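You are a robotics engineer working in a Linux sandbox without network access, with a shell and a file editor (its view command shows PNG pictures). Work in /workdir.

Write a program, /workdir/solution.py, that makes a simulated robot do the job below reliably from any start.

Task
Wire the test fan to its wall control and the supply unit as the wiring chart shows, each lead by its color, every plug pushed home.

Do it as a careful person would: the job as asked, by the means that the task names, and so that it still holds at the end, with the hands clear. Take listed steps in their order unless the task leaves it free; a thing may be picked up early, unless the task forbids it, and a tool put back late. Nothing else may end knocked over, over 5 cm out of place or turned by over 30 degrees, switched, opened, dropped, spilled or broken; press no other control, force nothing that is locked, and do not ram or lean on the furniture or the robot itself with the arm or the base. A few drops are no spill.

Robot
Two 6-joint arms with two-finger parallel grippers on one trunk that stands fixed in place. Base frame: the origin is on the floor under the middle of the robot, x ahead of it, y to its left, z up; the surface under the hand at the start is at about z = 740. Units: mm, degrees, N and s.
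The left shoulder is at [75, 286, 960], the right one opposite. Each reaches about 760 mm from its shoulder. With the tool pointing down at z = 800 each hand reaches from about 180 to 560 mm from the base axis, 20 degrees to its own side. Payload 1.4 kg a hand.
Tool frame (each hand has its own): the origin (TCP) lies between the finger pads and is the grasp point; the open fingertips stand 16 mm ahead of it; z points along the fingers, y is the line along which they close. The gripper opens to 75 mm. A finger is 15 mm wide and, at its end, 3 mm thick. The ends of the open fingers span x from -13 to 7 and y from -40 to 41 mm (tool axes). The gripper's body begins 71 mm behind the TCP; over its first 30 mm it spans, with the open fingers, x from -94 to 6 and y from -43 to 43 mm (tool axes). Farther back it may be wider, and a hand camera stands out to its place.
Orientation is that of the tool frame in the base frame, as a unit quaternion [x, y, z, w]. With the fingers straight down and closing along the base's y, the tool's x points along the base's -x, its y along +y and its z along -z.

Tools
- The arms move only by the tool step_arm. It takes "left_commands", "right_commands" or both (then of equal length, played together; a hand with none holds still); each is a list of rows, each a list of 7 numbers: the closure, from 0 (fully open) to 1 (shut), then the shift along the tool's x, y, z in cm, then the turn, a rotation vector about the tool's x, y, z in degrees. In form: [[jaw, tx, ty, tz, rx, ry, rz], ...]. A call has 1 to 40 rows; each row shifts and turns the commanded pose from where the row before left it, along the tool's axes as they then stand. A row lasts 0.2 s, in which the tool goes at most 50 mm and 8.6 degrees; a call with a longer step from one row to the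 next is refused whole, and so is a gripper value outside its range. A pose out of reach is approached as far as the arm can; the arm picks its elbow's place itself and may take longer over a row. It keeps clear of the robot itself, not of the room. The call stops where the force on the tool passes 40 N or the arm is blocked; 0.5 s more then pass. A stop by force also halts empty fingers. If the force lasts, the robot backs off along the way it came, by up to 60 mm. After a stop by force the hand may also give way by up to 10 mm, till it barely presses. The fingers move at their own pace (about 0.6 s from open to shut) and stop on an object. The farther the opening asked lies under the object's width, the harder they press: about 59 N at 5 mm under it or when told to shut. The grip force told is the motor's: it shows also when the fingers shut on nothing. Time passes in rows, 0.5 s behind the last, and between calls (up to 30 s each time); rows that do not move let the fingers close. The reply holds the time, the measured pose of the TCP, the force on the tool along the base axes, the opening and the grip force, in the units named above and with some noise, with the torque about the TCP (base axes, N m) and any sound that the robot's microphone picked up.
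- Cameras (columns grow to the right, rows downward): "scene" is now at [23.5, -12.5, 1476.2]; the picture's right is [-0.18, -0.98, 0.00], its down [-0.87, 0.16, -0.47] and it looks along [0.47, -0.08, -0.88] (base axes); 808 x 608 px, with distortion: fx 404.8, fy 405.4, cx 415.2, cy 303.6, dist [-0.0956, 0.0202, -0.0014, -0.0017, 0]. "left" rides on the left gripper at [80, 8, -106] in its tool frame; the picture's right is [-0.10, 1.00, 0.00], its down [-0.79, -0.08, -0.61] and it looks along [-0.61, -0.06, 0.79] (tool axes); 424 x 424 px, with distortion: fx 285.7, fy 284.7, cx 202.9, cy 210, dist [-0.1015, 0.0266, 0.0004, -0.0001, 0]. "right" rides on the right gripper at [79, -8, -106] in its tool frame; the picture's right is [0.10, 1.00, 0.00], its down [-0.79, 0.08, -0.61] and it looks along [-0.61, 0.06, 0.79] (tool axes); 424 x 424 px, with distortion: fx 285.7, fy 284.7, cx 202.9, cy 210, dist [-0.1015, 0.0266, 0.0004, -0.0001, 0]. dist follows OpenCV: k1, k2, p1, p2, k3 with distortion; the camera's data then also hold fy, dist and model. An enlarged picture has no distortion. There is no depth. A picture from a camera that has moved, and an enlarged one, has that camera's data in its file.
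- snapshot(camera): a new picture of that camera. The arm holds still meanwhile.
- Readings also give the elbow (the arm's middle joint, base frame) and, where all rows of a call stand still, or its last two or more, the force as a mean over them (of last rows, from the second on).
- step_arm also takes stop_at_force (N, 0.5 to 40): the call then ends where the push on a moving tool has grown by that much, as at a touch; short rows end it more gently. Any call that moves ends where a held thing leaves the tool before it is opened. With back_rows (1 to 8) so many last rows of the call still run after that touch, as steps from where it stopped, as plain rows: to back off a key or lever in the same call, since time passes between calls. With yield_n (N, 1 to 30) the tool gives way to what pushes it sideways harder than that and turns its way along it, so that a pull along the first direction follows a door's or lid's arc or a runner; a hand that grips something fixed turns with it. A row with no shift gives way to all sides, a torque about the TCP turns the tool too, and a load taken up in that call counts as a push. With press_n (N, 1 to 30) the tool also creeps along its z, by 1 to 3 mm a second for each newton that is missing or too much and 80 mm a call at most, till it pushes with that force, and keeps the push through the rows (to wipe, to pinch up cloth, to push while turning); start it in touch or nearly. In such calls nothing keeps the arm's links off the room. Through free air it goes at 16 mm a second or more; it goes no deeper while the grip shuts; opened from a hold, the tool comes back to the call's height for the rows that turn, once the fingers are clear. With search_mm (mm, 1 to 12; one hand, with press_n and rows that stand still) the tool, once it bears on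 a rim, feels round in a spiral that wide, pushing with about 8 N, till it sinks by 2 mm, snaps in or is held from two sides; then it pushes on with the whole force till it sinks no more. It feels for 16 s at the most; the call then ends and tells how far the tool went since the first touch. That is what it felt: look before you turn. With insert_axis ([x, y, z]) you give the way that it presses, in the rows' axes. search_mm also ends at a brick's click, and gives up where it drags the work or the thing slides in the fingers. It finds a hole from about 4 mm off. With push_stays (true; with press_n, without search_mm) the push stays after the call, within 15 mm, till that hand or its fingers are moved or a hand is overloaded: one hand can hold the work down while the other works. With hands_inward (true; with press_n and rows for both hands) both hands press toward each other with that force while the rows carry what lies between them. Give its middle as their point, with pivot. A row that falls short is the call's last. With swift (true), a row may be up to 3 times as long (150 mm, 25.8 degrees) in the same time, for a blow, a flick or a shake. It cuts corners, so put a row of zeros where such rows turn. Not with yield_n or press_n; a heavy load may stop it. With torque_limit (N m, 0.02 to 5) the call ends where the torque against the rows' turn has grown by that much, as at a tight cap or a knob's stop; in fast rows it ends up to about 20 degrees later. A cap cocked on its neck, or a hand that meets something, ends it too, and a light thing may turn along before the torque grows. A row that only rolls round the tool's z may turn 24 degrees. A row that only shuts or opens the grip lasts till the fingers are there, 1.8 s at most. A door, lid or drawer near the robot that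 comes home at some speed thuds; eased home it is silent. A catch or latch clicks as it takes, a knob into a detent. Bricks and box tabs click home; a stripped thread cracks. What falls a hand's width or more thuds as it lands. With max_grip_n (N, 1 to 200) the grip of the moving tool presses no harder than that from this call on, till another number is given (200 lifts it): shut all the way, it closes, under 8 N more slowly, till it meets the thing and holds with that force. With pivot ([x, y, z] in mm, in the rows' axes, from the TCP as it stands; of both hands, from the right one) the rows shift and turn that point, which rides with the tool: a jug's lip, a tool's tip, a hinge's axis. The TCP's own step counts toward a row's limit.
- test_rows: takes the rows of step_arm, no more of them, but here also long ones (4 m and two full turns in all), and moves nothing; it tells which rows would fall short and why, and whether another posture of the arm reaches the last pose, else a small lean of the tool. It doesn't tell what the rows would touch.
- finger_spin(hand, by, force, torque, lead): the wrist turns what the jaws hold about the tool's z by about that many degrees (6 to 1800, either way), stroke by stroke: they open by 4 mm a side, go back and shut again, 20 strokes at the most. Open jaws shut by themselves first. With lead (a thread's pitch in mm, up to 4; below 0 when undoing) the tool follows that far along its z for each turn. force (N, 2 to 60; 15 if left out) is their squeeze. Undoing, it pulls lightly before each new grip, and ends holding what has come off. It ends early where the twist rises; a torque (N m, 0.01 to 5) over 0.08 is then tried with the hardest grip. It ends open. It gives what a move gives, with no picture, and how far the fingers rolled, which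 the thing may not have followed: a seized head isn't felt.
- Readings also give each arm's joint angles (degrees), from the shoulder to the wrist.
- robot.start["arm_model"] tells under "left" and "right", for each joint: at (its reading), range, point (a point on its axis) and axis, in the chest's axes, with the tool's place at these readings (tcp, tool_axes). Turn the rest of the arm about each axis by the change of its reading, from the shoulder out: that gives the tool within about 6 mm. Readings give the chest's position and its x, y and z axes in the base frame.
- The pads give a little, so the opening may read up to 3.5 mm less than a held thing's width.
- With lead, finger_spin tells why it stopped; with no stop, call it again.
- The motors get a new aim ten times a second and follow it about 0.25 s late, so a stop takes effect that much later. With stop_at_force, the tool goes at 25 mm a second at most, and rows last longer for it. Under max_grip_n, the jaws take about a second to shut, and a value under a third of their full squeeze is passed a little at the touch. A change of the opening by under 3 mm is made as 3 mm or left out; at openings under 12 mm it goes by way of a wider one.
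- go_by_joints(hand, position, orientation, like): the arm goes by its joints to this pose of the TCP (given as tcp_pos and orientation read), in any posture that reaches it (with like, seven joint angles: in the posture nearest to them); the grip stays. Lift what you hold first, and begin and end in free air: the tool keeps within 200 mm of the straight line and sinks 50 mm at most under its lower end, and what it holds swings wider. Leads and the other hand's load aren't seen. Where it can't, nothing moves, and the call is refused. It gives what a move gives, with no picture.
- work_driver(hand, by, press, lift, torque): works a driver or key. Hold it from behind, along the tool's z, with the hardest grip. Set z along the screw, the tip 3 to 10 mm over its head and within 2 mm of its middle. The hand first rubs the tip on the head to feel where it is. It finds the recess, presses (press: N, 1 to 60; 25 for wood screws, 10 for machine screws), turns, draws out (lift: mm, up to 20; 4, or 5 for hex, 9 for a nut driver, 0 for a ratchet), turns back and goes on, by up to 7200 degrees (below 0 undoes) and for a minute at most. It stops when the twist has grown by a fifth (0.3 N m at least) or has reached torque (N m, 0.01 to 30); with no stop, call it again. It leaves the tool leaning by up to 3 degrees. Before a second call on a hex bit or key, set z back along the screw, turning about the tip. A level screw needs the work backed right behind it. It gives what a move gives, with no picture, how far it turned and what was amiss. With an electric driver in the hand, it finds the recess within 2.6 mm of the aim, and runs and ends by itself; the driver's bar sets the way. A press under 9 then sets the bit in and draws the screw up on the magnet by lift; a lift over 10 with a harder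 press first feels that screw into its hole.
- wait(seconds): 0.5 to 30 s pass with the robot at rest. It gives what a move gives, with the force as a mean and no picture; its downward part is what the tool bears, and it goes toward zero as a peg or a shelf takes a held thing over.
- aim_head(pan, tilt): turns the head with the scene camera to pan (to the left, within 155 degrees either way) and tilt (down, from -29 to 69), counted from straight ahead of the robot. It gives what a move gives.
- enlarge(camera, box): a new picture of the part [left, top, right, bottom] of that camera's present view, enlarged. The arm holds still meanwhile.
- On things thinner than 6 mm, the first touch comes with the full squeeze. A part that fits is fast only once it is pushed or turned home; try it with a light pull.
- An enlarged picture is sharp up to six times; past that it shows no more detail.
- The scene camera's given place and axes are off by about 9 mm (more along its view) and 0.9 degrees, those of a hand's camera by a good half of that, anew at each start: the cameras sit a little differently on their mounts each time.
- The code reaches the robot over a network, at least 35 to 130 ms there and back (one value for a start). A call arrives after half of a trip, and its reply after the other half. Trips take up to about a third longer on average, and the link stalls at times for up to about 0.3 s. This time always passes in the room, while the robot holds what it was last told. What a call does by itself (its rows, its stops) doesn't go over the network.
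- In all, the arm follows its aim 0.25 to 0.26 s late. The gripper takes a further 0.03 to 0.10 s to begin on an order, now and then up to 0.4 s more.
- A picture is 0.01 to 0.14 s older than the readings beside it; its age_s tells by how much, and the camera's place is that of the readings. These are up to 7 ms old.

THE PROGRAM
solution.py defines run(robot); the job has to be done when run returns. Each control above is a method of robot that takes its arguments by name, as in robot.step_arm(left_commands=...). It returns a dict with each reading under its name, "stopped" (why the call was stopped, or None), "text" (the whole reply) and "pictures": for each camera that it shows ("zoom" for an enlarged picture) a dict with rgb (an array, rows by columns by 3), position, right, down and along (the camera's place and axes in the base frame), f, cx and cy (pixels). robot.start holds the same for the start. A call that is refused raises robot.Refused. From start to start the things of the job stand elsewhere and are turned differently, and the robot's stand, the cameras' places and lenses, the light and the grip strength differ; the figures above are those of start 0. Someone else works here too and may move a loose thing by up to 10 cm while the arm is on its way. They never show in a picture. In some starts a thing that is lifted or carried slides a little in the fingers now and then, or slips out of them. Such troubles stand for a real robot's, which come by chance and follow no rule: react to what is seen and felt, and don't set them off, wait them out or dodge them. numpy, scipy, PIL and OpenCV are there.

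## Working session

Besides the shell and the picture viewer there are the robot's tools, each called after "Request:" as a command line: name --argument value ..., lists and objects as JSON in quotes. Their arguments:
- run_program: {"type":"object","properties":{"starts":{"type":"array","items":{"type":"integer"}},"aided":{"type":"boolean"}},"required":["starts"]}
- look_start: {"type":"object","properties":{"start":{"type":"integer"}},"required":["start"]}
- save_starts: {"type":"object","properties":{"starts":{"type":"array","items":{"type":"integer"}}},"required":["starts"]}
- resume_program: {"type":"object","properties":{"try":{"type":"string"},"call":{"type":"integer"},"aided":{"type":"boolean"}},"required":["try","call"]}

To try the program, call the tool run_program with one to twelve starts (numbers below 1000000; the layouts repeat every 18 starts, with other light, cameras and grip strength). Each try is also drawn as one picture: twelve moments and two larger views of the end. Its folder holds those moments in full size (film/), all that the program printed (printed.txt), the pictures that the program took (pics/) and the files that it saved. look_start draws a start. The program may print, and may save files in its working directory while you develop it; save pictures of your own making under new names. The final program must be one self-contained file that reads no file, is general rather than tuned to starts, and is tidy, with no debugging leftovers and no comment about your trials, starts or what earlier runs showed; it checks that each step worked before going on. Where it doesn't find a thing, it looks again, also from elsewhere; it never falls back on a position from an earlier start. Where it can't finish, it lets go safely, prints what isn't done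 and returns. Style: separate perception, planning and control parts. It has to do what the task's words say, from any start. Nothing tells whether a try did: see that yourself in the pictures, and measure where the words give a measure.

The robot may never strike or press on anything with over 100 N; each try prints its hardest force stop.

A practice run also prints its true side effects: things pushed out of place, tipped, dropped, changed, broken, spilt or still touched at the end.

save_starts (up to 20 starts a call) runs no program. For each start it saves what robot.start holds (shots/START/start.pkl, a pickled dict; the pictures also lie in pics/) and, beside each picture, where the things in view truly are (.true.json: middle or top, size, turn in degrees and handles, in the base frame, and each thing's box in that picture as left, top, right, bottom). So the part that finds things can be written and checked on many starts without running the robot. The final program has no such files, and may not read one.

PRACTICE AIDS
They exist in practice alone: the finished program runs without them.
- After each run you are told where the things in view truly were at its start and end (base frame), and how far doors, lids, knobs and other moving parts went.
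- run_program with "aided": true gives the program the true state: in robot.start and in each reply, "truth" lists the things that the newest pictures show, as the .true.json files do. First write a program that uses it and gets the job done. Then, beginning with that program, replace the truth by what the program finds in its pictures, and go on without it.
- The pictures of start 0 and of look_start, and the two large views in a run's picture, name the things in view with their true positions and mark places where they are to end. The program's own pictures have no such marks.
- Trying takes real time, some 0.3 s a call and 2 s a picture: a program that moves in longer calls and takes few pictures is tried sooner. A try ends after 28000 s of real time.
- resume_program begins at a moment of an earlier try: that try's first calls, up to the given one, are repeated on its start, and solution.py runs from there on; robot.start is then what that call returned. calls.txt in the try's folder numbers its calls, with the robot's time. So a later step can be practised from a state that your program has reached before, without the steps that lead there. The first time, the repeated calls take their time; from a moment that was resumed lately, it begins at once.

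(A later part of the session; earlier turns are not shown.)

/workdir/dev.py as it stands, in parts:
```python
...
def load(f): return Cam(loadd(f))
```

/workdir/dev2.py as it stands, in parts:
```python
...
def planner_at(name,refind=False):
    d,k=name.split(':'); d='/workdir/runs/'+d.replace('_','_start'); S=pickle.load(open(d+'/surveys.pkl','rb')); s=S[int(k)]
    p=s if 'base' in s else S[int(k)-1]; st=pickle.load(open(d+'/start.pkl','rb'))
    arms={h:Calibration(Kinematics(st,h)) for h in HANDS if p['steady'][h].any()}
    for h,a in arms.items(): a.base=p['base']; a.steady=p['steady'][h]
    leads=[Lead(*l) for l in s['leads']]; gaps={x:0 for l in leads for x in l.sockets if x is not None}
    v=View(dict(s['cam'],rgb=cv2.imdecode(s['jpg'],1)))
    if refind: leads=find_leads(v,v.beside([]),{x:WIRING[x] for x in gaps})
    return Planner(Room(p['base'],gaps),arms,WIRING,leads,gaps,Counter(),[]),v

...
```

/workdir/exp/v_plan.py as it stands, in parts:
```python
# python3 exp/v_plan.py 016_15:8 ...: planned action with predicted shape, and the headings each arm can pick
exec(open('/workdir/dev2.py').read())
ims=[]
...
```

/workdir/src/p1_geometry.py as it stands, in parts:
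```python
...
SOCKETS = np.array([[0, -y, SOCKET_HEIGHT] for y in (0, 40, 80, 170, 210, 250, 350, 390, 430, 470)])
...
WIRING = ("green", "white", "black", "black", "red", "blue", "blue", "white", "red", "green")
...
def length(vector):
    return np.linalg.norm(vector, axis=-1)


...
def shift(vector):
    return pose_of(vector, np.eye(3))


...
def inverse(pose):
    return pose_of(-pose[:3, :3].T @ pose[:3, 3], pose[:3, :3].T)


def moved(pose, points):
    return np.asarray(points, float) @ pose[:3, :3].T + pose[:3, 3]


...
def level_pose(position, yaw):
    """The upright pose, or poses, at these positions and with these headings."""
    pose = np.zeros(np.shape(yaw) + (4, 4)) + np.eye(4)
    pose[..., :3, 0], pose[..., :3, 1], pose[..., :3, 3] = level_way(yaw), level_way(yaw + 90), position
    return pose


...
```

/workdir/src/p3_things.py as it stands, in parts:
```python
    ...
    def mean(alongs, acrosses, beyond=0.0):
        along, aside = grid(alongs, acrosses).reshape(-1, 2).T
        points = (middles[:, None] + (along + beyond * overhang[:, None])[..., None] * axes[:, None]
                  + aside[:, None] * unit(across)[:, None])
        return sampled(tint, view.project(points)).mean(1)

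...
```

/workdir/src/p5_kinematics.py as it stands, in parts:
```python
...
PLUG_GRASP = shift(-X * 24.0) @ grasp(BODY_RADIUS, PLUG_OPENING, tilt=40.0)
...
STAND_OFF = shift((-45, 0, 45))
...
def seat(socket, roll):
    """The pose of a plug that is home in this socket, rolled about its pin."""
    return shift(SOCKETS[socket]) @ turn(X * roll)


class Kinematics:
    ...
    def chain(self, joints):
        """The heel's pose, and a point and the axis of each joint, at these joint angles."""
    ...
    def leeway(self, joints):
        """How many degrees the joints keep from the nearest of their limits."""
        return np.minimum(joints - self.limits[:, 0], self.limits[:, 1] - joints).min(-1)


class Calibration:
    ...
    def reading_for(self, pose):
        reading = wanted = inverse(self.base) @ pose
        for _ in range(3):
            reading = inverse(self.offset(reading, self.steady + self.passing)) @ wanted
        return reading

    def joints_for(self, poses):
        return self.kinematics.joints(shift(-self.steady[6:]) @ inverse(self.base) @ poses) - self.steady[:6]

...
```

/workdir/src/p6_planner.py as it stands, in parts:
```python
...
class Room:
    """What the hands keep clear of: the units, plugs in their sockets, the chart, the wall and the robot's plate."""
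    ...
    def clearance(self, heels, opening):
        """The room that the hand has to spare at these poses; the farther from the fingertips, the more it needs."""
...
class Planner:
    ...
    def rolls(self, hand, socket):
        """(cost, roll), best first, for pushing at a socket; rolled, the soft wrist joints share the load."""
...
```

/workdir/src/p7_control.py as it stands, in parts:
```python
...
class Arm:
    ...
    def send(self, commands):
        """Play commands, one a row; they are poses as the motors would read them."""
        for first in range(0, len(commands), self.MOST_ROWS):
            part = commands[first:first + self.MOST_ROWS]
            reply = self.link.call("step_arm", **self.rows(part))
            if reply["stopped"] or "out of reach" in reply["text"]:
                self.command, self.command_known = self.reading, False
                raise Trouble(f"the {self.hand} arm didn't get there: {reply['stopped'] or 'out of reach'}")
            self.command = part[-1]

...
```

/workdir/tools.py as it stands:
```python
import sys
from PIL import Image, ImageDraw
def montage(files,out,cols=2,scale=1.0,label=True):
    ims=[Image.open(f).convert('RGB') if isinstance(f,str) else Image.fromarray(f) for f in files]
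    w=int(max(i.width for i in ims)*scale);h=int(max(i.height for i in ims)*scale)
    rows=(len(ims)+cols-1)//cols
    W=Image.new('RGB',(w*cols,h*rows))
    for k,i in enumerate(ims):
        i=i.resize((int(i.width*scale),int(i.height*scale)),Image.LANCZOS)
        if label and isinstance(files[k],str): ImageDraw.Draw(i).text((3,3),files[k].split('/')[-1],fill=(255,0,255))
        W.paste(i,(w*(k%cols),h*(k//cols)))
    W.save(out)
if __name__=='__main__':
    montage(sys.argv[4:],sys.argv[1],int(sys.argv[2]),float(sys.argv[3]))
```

View /workdir/pics/m.png

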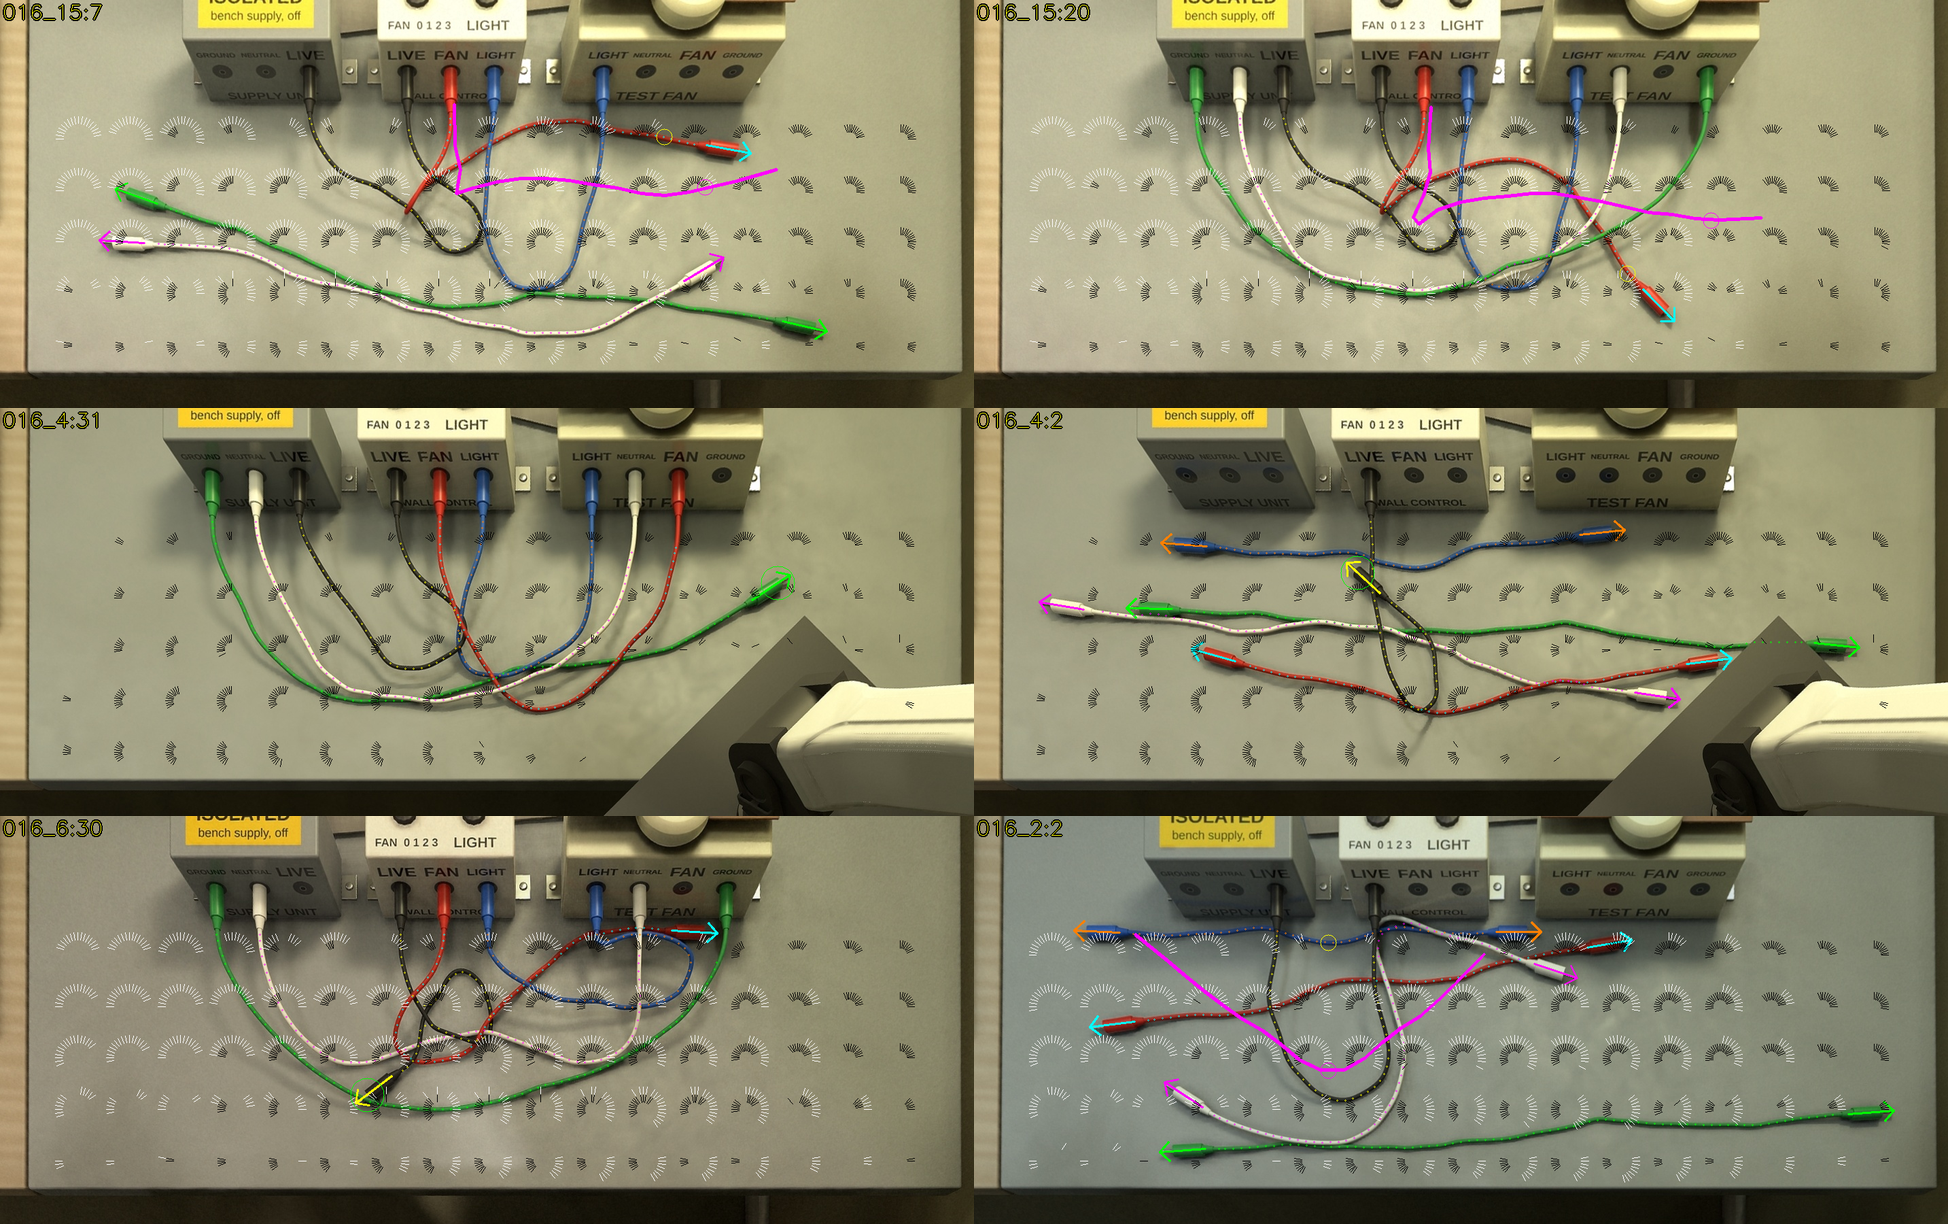

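```bash
cd /workdir && python3 - <<'E'
exec(open('/workdir/dev2.py').read())
import re
L=pickle.load(open('runs/016_start13/log.pkl','rb'))
for i in(138,152): t=L[i][2]['text']; j=t.index('out of reach'); print(t[j-80:j+300].replace('\n',' ')); print(L[i][2]['right_joint angles'],L[i][2]['right_tcp_pos'],len(L[i][1]['right_commands']))
P,v=planner_at('016_4:31'); arm=P.arms['right']; print(inverse(arm.base)@shift(SOCKETS[9]),arm.steady); print(arm.kinematics.limits.T)
for socket in(9,8):
  room=Room(P.room.base,set(P.gaps)-{socket})
  for roll in range(-60,91,10):
    home=seat(socket,roll)@PLUG_GRASP
    lead=arm.kinematics.lead(arm.reading_for(home),arm.base[0,:3],inverse(PLUG_GRASP)[:3,3])
    poses=np.array([shift(-X*9)@home,shift(-X*36)@home,STAND_OFF@home])
    print(socket,roll,'push %.0f'%(26.5/np.abs(lead).max()),arm.kinematics.leeway(arm.joints_for(poses)).round(),room.clearance(poses,19).round(),arm.joints_for(poses[0]).round(),arm.joints_for(poses[2]).round(),arm.kinematics.chain(arm.joints_for(poses[2]))[1][3].round())
  print(P.rolls('right',socket))
print(arm.kinematics.points)
E
grep -n '^==' runs/016_start13/printed.txt | sed -n 3,5p; grep -h '^==.*->[789]' runs/01[56]_start4/printed.txt; grep -A8 '^== 482' runs/016_start4/printed.txt | cut -c1-250
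```

```text
83.0, 0.0, 17.6, 36.1, 91.7, 2.4] right_elbow: [204.9, -58.1, 992.0] right hand out of reach, approached as far as the arm can: row 2 (row 2: the arm is stretched; short by 15.0 mm and 1.0 degrees) right joints allow a turn about the tool's z of: [110.0, -120.0] chest position: [0.2, -0.1, 960.1] chest axes: [[1.0, 0.0, 0.0], [0.0, 1.0, 0.0], [0.0, 0.0, 1.0]] head pan, tilt: [1
[59.1, 83.0, 0.0, 17.6, 36.1, 91.7, 2.4] [404.5, 270.5, 800.9] 2
83.6, 0.0, 17.7, 35.7, 90.2, 1.0] right_elbow: [206.2, -58.1, 989.1] right hand out of reach, approached as far as the arm can: row 2 (row 2: the arm is stretched; short by 10.0 mm and 0.0 degrees) right joints allow a turn about the tool's z of: [120.0, -120.0] chest position: [0.2, -0.1, 960.1] chest axes: [[1.0, 0.0, 0.0], [0.0, 1.0, 0.0], [0.0, 0.0, 1.0]] head pan, tilt: [1
[58.8, 83.6, 0.0, 17.7, 35.7, 90.2, 1.0] [404.6, 270.2, 794.5] 2
[[   0.7     0.71    0.    322.66]
 [  -0.71    0.7     0.   -515.02]
 [   0.      0.      1.    784.  ]
 [   0.      0.      0.      1.  ]] [-0.67  0.    0.33  0.58 -0.99 -1.07  2.38  3.05  1.16]
[[-148.  -88.   28.  -88.    2. -118.]
 [ 173.  118.  175.   88.  178.  118.]]
9 -60 push 39 [20. 20. 20.] [-8. -6. 24.] [ -7.  36. 136.  -8. 158.   6.] [ -2.  24. 139.  13. 158.  18.] [ 316. -309.  985.]
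9 -50 push 33 [29. 28. 27.] [-3. -1. 20.] [-10.  29. 141. -12. 149.   5.] [ -5.  15. 144.   7. 151.  14.] [ 291. -319. 1007.]
9 -40 push 28 [30. 26. 27.] [ 3.  5. 18.] [-13.  23. 145. -15. 140.   5.] [ -9.   7. 148.   3. 142.  12.] [ 267. -331. 1025.]
9 -30 push 25 [27. 22. 23.] [ 3.  7. 17.] [-18.  17. 148. -17. 130.   6.] [-14.  -0. 152.  -0. 132.  10.] [ 243. -344. 1038.]
9 -20 push 23 [23. 18. 20.] [ 6.  8. 11.] [-23.  12. 152. -19. 120.   6.] [-20.  -7. 155.  -2. 122.   9.] [ 220. -357. 1047.]
9 -10 push 22 [21. 15. 18.] [ 8. 11.  2.] [-30.   9. 154. -21. 108.   7.] [-27. -11. 157.  -3. 110.   9.] [ 199. -371. 1051.]
9 0 push 21 [19. 13. 16.] [ 9. 14.  2.] [-37.   7. 156. -23.  96.   7.] [-35. -14. 159.  -5.  97.   8.] [ 180. -384. 1052.]
9 10 push 21 [18. 12. 15.] [10. 18.  7.] [-44.   7. 157. -25.  84.   8.] [-44. -14. 160.  -7.  84.   8.] [ 163. -399. 1048.]
9 20 push 22 [18. 12. 15.] [10. 18.  9.] [-51.  10. 157. -28.  72.   9.] [-52. -12. 160.  -9.  71.   8.] [ 149. -415. 1041.]
9 30 push 24 [19. 13. 15.] [14. 18.  1.] [-57.  14. 156. -31.  60.  11.] [-60.  -7. 160. -12.  59.   9.] [ 137. -431. 1031.]
9 40 push 26 [21. 15. 16.] [14. 18.  3.] [-63.  20. 154. -34.  49.  13.] [-66.  -0. 159. -16.  47.   9.] [ 126. -448. 1016.]
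9 50 push 30 [23. 18. 17.] [12. 19.  8.] [-67.  28. 152. -37.  39.  16.] [-71.   8. 158. -20.  37.  11.] [ 116. -465.  998.]
9 60 push 36 [25. 20. 19.] [0. 0. 0.] [-71.  35. 150. -43.  29.  21.] [-75.  17. 156. -24.  27.  13.] [ 108. -479.  975.]
9 70 push 46 [19. 17. 16.] [-12. -12. -12.] [-73.  44. 148. -53.  21.  29.] [-78.  27. 155. -32.  18.  18.] [ 101. -488.  949.]
9 80 push 36 [12.  9.  9.] [-16. -16. -16.] [-75.  57. 146. -76.  14.  48.] [-79.  38. 155. -51.  11.  32.] [  95. -484.  916.]
9 90 push 28 [-37. -43. -42.] [-13. -13. -13.] [ -75.   77.  137. -125.   10.   91.] [ -80.   69.  150. -130.    6.   91.] [  88. -457.  827.]
[(np.float64(9.932245942604814), 50), (np.float64(10.700280185707953), 60), (np.float64(20.620395152244985), 40), (np.float64(24.4358219233264), -20), (np.float64(27.44148876504329), 30), (np.float64(28.294781157327908), -10), (np.float64(29.57800939790981), 0), (np.float64(30.968948321528515), 20), (np.float64(31.61293209061361), 10), (np.float64(71.18819241245271), -40), (np.float64(78.68068471609982), -30)]
8 -60 push 41 [20. 20. 20.] [-8. -6. 25.] [ -1.  40. 125.  13. 158.  20.] [  4.  30. 127.  32. 158.  33.] [ 362. -280.  984.]
8 -50 push 35 [27. 27. 27.] [-3. -1. 25.] [ -3.  33. 131.   4. 151.  17.] [  2.  21. 134.  22. 151.  27.] [ 333. -292. 1009.]
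8 -40 push 30 [35. 34. 34.] [ 3.  5. 26.] [ -6.  26. 137.  -2. 143.  15.] [ -2.  13. 139.  14. 144.  23.] [ 306. -306. 1028.]
8 -30 push 27 [33. 29. 31.] [ 5.  7. 22.] [-10.  20. 142.  -8. 134.  14.] [ -6.   5. 144.   8. 136.  20.] [ 279. -321. 1042.]
8 -20 push 25 [29. 24. 26.] [ 6.  8. 17.] [-15.  15. 146. -13. 124.  14.] [-11.  -1. 149.   4. 126.  19.] [ 252. -336. 1050.]
8 -10 push 23 [25. 20. 22.] [ 8. 11. 19.] [-21.  11. 150. -17. 114.  14.] [-17.  -7. 153.  -0. 116.  18.] [ 228. -351. 1054.]
8 0 push 22 [22. 16. 19.] [ 9. 14. 22.] [-27.   8. 153. -21. 102.  15.] [-24. -11. 156.  -4. 104.  17.] [ 205. -364. 1053.]
8 10 push 22 [19. 13. 16.] [ 9. 18. 15.] [-34.   8. 156. -26.  90.  16.] [-32. -13. 159.  -8.  92.  17.] [ 185. -378. 1048.]
8 20 push 22 [18. 12. 14.] [ 9. 18. 14.] [-41.  10. 157. -31.  78.  17.] [-40. -12. 161. -12.  79.  18.] [ 168. -391. 1039.]
8 30 push 24 [17. 11. 12.] [ 9. 18. 19.] [-47.  14. 158. -37.  67.  19.] [-48.  -9. 163. -18.  66.  19.] [ 154. -405. 1026.]
8 40 push 26 [17. 11. 11.] [ 9. 18. 18.] [-53.  21. 158. -43.  55.  22.] [-55.  -2. 164. -26.  54.  21.] [ 143. -418. 1010.]
8 50 push 30 [18. 12. 11.] [ 9. 12. 14.] [-58.  29. 157. -51.  45.  27.] [-61.   7. 164. -35.  43.  24.] [ 133. -430.  989.]
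8 60 push 36 [20. 14. 11.] [ 9. 20. 15.] [-62.  38. 155. -61.  35.  33.] [-65.  18. 164. -47.  33.  29.] [ 124. -439.  964.]
8 70 push 40 [12.  9. 12.] [ 9. 22. 23.] [-65.  49. 153. -76.  27.  44.] [-68.  31. 163. -64.  24.  39.] [ 116. -443.  933.]
8 80 push 31 [-12. -15.  -6.] [ 9. 23. 24.] [ -67.   63.  149. -100.   21.   63.] [-70.  49. 161. -94.  18.  58.] [ 109. -438.  891.]
8 90 push 28 [-42. -49. -48.] [ 9. 25. 25.] [ -67.   79.  140. -130.   18.   91.] [ -71.   72.  153. -136.   15.   91.] [ 105. -432.  827.]
[(np.float64(6.666666666666667), -40), (np.float64(13.135237076113162), 50), (np.float64(14.14669988218056), -30), (np.float64(19.65231791846842), -20), (np.float64(23.076107131507484), 40), (np.float64(23.110517389096838), -10), (np.float64(26.0254481697233), 0), (np.float64(28.76396817248694), 30), (np.float64(29.756652823082003), 10), (np.float64(30.784248870075587), 20)]
[[  60.   -300.    919.2 ]
 [  80.   -299.94  960.1 ]
 [  79.97 -299.99 1224.12]
 [ 325.   -300.01 1284.13]
 [ 364.5  -300.   1210.12]
 [ 325.04 -300.01 1174.83]]
65:== 135 t157 PlugIn right black ->2 roll 20 from [-65.  -6.] 57
70:== 149 t182 PlugIn right black ->2 roll 20 from [-65.  -6.] 60
75:== 163 t207 PlugIn left black ->2 roll 40 from [-65.  -6.] 57
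== 687 t630 PlugIn right red ->8 roll -40 from [ -52. -547.] -60
== 482 t492 PlugIn right red ->8 roll -40 from [ -60. -541.] -56
== 503 t516 PlugIn right red ->8 roll -40 from [ -59. -542.] -56
== 764 t774 PlugIn right white ->7 roll -40 from [-141. -430.] -27
== 482 t492 PlugIn right red ->8 roll -40 from [ -60. -541.] -56
   485 sight (array([ 0.3, -4.4,  0. ]), array([0., 0., 0.]))
   487 sight (array([ 2.4, -3.9,  0. ]), array([ 0.,  0., -1.]))
   490 touch z 0.5 lag -6.7
   491 in hand [ 0.7 -1.2 -0.1] [0.  1.4 0.4]
With the red lead: the right arm didn't get there: stopped in row 1 (right hand): the force on the tool passed its limit at 40 N (the readings are from after the stop); the commanded pose is now the measured one.
   gaps - - - -2.0 -2.0 -2.0 -1.5 - - -
-- 502 survey black:300S? blue:331SS red:412Sp white:495p? green:595pp {}
== 503 t516 PlugIn right red ->8 roll -40 from [ -59. -542.] -56
```

```bash
cd /workdir && cat > exp/t_seat.py <<'E'
# python3 exp/t_seat.py RUN: true depth of each seated plug through time
exec(open('/workdir/dev2.py').read())
for d in sorted(glob.glob('/workdir/runs/%s*'%sys.argv[1].replace('_','_start')),key=lambda d:int(d.split('start')[1])):
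    L=pickle.load(open(d+'/log.pkl','rb')); S=pickle.load(open(d+'/surveys.pkl','rb')); base=S[0]['base']
    TT=[(i,r[2]['truth']) for i,r in enumerate(L) if r[2] and r[1].get('camera')=='scene' and 'truth' in r[2]]
    get=lambda T:[t for t in T if t['name'].endswith('plug') and t['centre'][2]>778]
    T=max((T for _,T in TT[-6:]),key=lambda T:len(get(T)))
    Q=moved(base,[t['centre'] for t in get(T)]); N=[t['name'].split()[0] for t in get(T)]
    W=SOCKETS[[(length(SOCKETS-q)+1e3*(np.array(WIRING)!=n)).argmin() for q,n in zip(Q,N)]]-12*X
    a,b=(Q-Q.mean(0))@(1,1j,0),(W-W.mean(0))@(1,1j,0); yaw=np.degrees(np.angle(np.sum(b*a.conj())))
    true=level_pose(W.mean(0),yaw)@shift(-Q.mean(0))@base; H={}
    for i,T in TT:
        for t in get(T):
            c=moved(true,t['centre']); j=int(length(SOCKETS-12*X-c).argmin()); g=round(-12-c[0],1)
            if not H.get(j) or abs(H[j][-1][1]-g)>.3: H.setdefault(j,[]).append((i,float(g)))
    print(os.path.basename(d),{j:H[j] for j in sorted(H) if len(H[j])>1 or H[j][0][1]>.8})
E
python3 exp/t_seat.py 016; grep -A48 '^== 386' runs/016_start8/printed.txt | cut -c1-150; grep -A44 '^== 191' runs/016_start11/printed.txt | tail -22 | cut -c1-150; grep gaps runs/016_start11/printed.txt;  grep gaps runs/016_start8/printed.txt | tail -7
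```

```text
016_start1 {}
016_start2 {}
016_start4 {0: [(906, -0.3), (937, 0.4)], 5: [(278, -0.4), (308, 0.3)], 6: [(365, -0.4), (445, 0.3), (1203, -0.4)]}
016_start5 {8: [(608, 2.1), (695, 0.1)]}
016_start6 {6: [(279, -0.2), (1136, 0.8)]}
016_start8 {4: [(433, 1.8)]}
016_start9 {}
016_start11 {5: [(247, 1.6)], 7: [(684, 4.5), (712, -0.5)]}
016_start12 {}
016_start13 {}
016_start15 {}
016_start17 {}
== 386 t388 PlugIn right red ->4 roll 0 from [-184.  -34.] 87
   389 sight (array([-0.5,  0.9,  0. ]), array([0., 0., 0.]))
   391 sight (array([-2.2,  2. ,  0. ]), array([0., 0., 0.]))
   395 touch z 1.3 lag -6.4
   396 in hand [ 0.8 -1.9 -0.6] [0.  1.1 0.1]
   width 10.6
   397 learn 4 [ 2.6  0.4 -1.5] [0. 0. 0.]
   400 learn 0.5 [-0.7  2.   1.8] [0.2 0.5 0.4]
   401 in hand [-2.4 -0.3  0.7] [-0.   5.1  1.3]
   403 in hand [ 1.7  0.2 -1.3] [-0.   1.1  1. ]
    404 d -12.9 [ 0.3 -1. ] rear [ 0.2 -0.8] lag 2
    406 d -8.2 [0.6 1. ] rear [0.8 0.1] lag 1
    408 d -5.3 [1.3 0.6] rear [ 1.6 -0.9] lag 1
    410 d -3.1 [0.8 0.9] rear [ 1.1 -1. ] lag 1
    412 d -2.2 [-0.4 -1.9] rear [-0.1 -3.8] lag 2
    414 d -1.0 [-0.3 -0.8] rear [ 0. -3.] lag 2
    416 d 2.4 [0.6 1.2] rear [ 1.1 -1.8] lag 1
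    418 d 3.6 [0.4 0.7] rear [ 0.8 -2.5] lag 2
    420 d 4.4 [0.4 0.8] rear [ 0.8 -2.5] lag 3
    422 d 4.6 [0.4 0.8] rear [ 0.7 -2.4] lag 5
    424 d 4.8 [0.4 0.8] rear [ 0.5 -2.3] lag 7
     F [9. 0. 0.] 
    426 d 10.9 [-0.1  4.4] rear [0.7 1.5] lag 42
     F [12.  -0.3 -0.5] SNAP
   LEFT 4 snapped
   gaps - - -2.0 -1.5 -2.0 -2.0 -2.0 - -2.0 -
-- 439 survey black:343SS blue:184SS red:421SS white:495p? green:595pp {}
== 440 t440 PlugIn right white ->7 roll -40 from [ -81. -638.] -66
   443 sight (array([ 0.7, -4.6,  0. ]), array([ 0.,  0., -1.]))
   445 sight (array([ 2.2, -4.7,  0. ]), array([0., 0., 0.]))
   452 touch z 0.2 lag -7.6
   453 in hand [ 1.  -2.3 -0.4] [-0.   1.  -0.6]
   width 10.6
   454 learn 4 [-1.9  1.7  0.2] [0. 0. 0.]
   457 learn 0.5 [1.6 1.2 0.1] [ 0.4 -0.1  0.2]
   458 in hand [-1.  -0.1  0.2] [-0.   2.1 -1.1]
   460 in hand [ 0.2 -0.  -0.1] [-0.   1.9 -0.9]
    461 d -15.6 [2.4 1.7] rear [1.2 4.5] lag 3
    463 d -12.5 [1.3 0.7] rear [0.2 2.9] lag 2
    465 d -9.4 [-0.8 -0.1] rear [-1.7  1.5] lag 3
    467 d -5.8 [0.2 0.1] rear [-0.5  1.1] lag 2
    469 d -3.4 [-0.1  0.5] rear [-0.7  1. ] lag 2
    471 d -2.0 [ 1.4 -1.3] rear [ 0.8 -1. ] lag 3
    473 d -1.7 [ 1.3 -0.5] rear [ 0.5 -0.2] lag 2
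    475 d -1.0 [0.5 0. ] rear [-0.3  0.3] lag 4
    477 d -0.9 [ 0.5 -0. ] rear [-0.5  0.2] lag 6
     F [ 4.5 -0.6  0.1] 
    479 d 0.6 [-0.5  0.8] rear [-0.3  0.6] lag 15
     F [4.5 0.2 0.6] 
    236 d 8.4 [0.5 1.4] rear [-0.3  0.1] lag 5
     F [9. 0. 0.] 
    238 d 5.0 [0.4 1.3] rear [-0.   0.3] lag 54
     F [12.  0.  0.] 
    240 d 6.3 [0.6 1.6] rear [0.1 0.5] lag 72
     F [15.  0.  0.] SNAP
   LEFT 5 snapped
   gaps - - -2.0 -2.0 - -2.0 - - - -
-- 253 survey black:145SS blue:339Sp red:419pp white:523pp green:599pp {}
== 254 t259 PlugIn left blue ->6 roll -40 from [-104. -329.] -80
   257 sight (array([ 0.5, -0.5,  0. ]), array([0., 0., 1.]))
   259 sight (array([ 0.4, -1.3,  0. ]), array([ 0.,  0., -1.]))
   263 touch z 4.5 lag -10.2
   264 in hand [ 3.2 -0.1 -4.2] [0.  2.  0.9]
   268 touch z 4.8 lag -8.6
   269 in hand [-1. -3. -4.] [0.  1.9 1. ]
   274 touch z 4.7 lag -9.5
   275 in hand [ 1.3 -2.  -4.3] [-0.   2.   1.6]
   282 touch z 4.5 lag -8.7
   283 in hand [-3.   0.5 -3.6] [-0.   1.8  1.7]
With the blue lead: the fingers don't get down beside the blue plug.
   gaps - - -2.0 -2.0 - -2.0 - - - -
   gaps - - - - - - - - - -
   gaps - - - - - - - - - -
   gaps - - -1.5 - - - - - - -
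   gaps - - -2.0 -2.0 - - - - - -
   gaps - - -2.0 -2.0 - -2.0 - - - -
   gaps - - -2.0 -2.0 - -2.0 - - - -
   gaps - - -2.0 -2.0 - -2.0 - - - -
   gaps - - -2.0 -2.0 - -2.0 - - - -
   gaps - - -2.0 -2.0 - -2.0 -2.0 - - -
   gaps - - -2.0 -2.0 - -1.5 -1.5 - -1.0 -
   gaps - - -2.0 -2.0 -1.5 -2.0 -2.0 - -1.5 -
   gaps - -2.0 -2.0 -2.0 -1.5 -2.0 -2.0 - -1.5 -
   gaps - -1.5 -2.0 -2.0 -2.0 -1.5 -2.0 5.0 -1.5 -
   gaps - 0.0 -2.0 -2.0 -2.0 -1.5 -2.0 -0.5 -1.5 -
   gaps -1.5 0.0 -2.0 -2.0 -2.0 -2.0 -2.0 -0.5 -1.5 -
   gaps -1.5 -2.0 -2.0 -2.0 -2.0 -2.0 -2.0 -0.5 -1.5 -2.0
   gaps - - -2.0 -1.5 -2.0 -2.0 -2.0 - -2.0 -
   gaps - - -2.0 -2.0 -2.0 -2.0 -2.0 -2.0 -2.0 -
   gaps - - -2.0 -1.5 -2.0 -2.0 -2.0 -2.0 -2.0 -
   gaps - - -2.0 -2.0 -2.0 -2.0 -2.0 -2.0 -2.0 -
   gaps - -1.5 -2.0 -2.0 -2.0 -2.0 -2.0 -2.0 -2.0 -
   gaps -1.5 -2.0 -2.0 -2.0 -2.0 -2.0 -2.0 -2.0 -2.0 -
   gaps -2.0 -1.5 -2.0 -2.0 -2.0 -2.0 -2.0 -2.0 -2.0 -2.0
```

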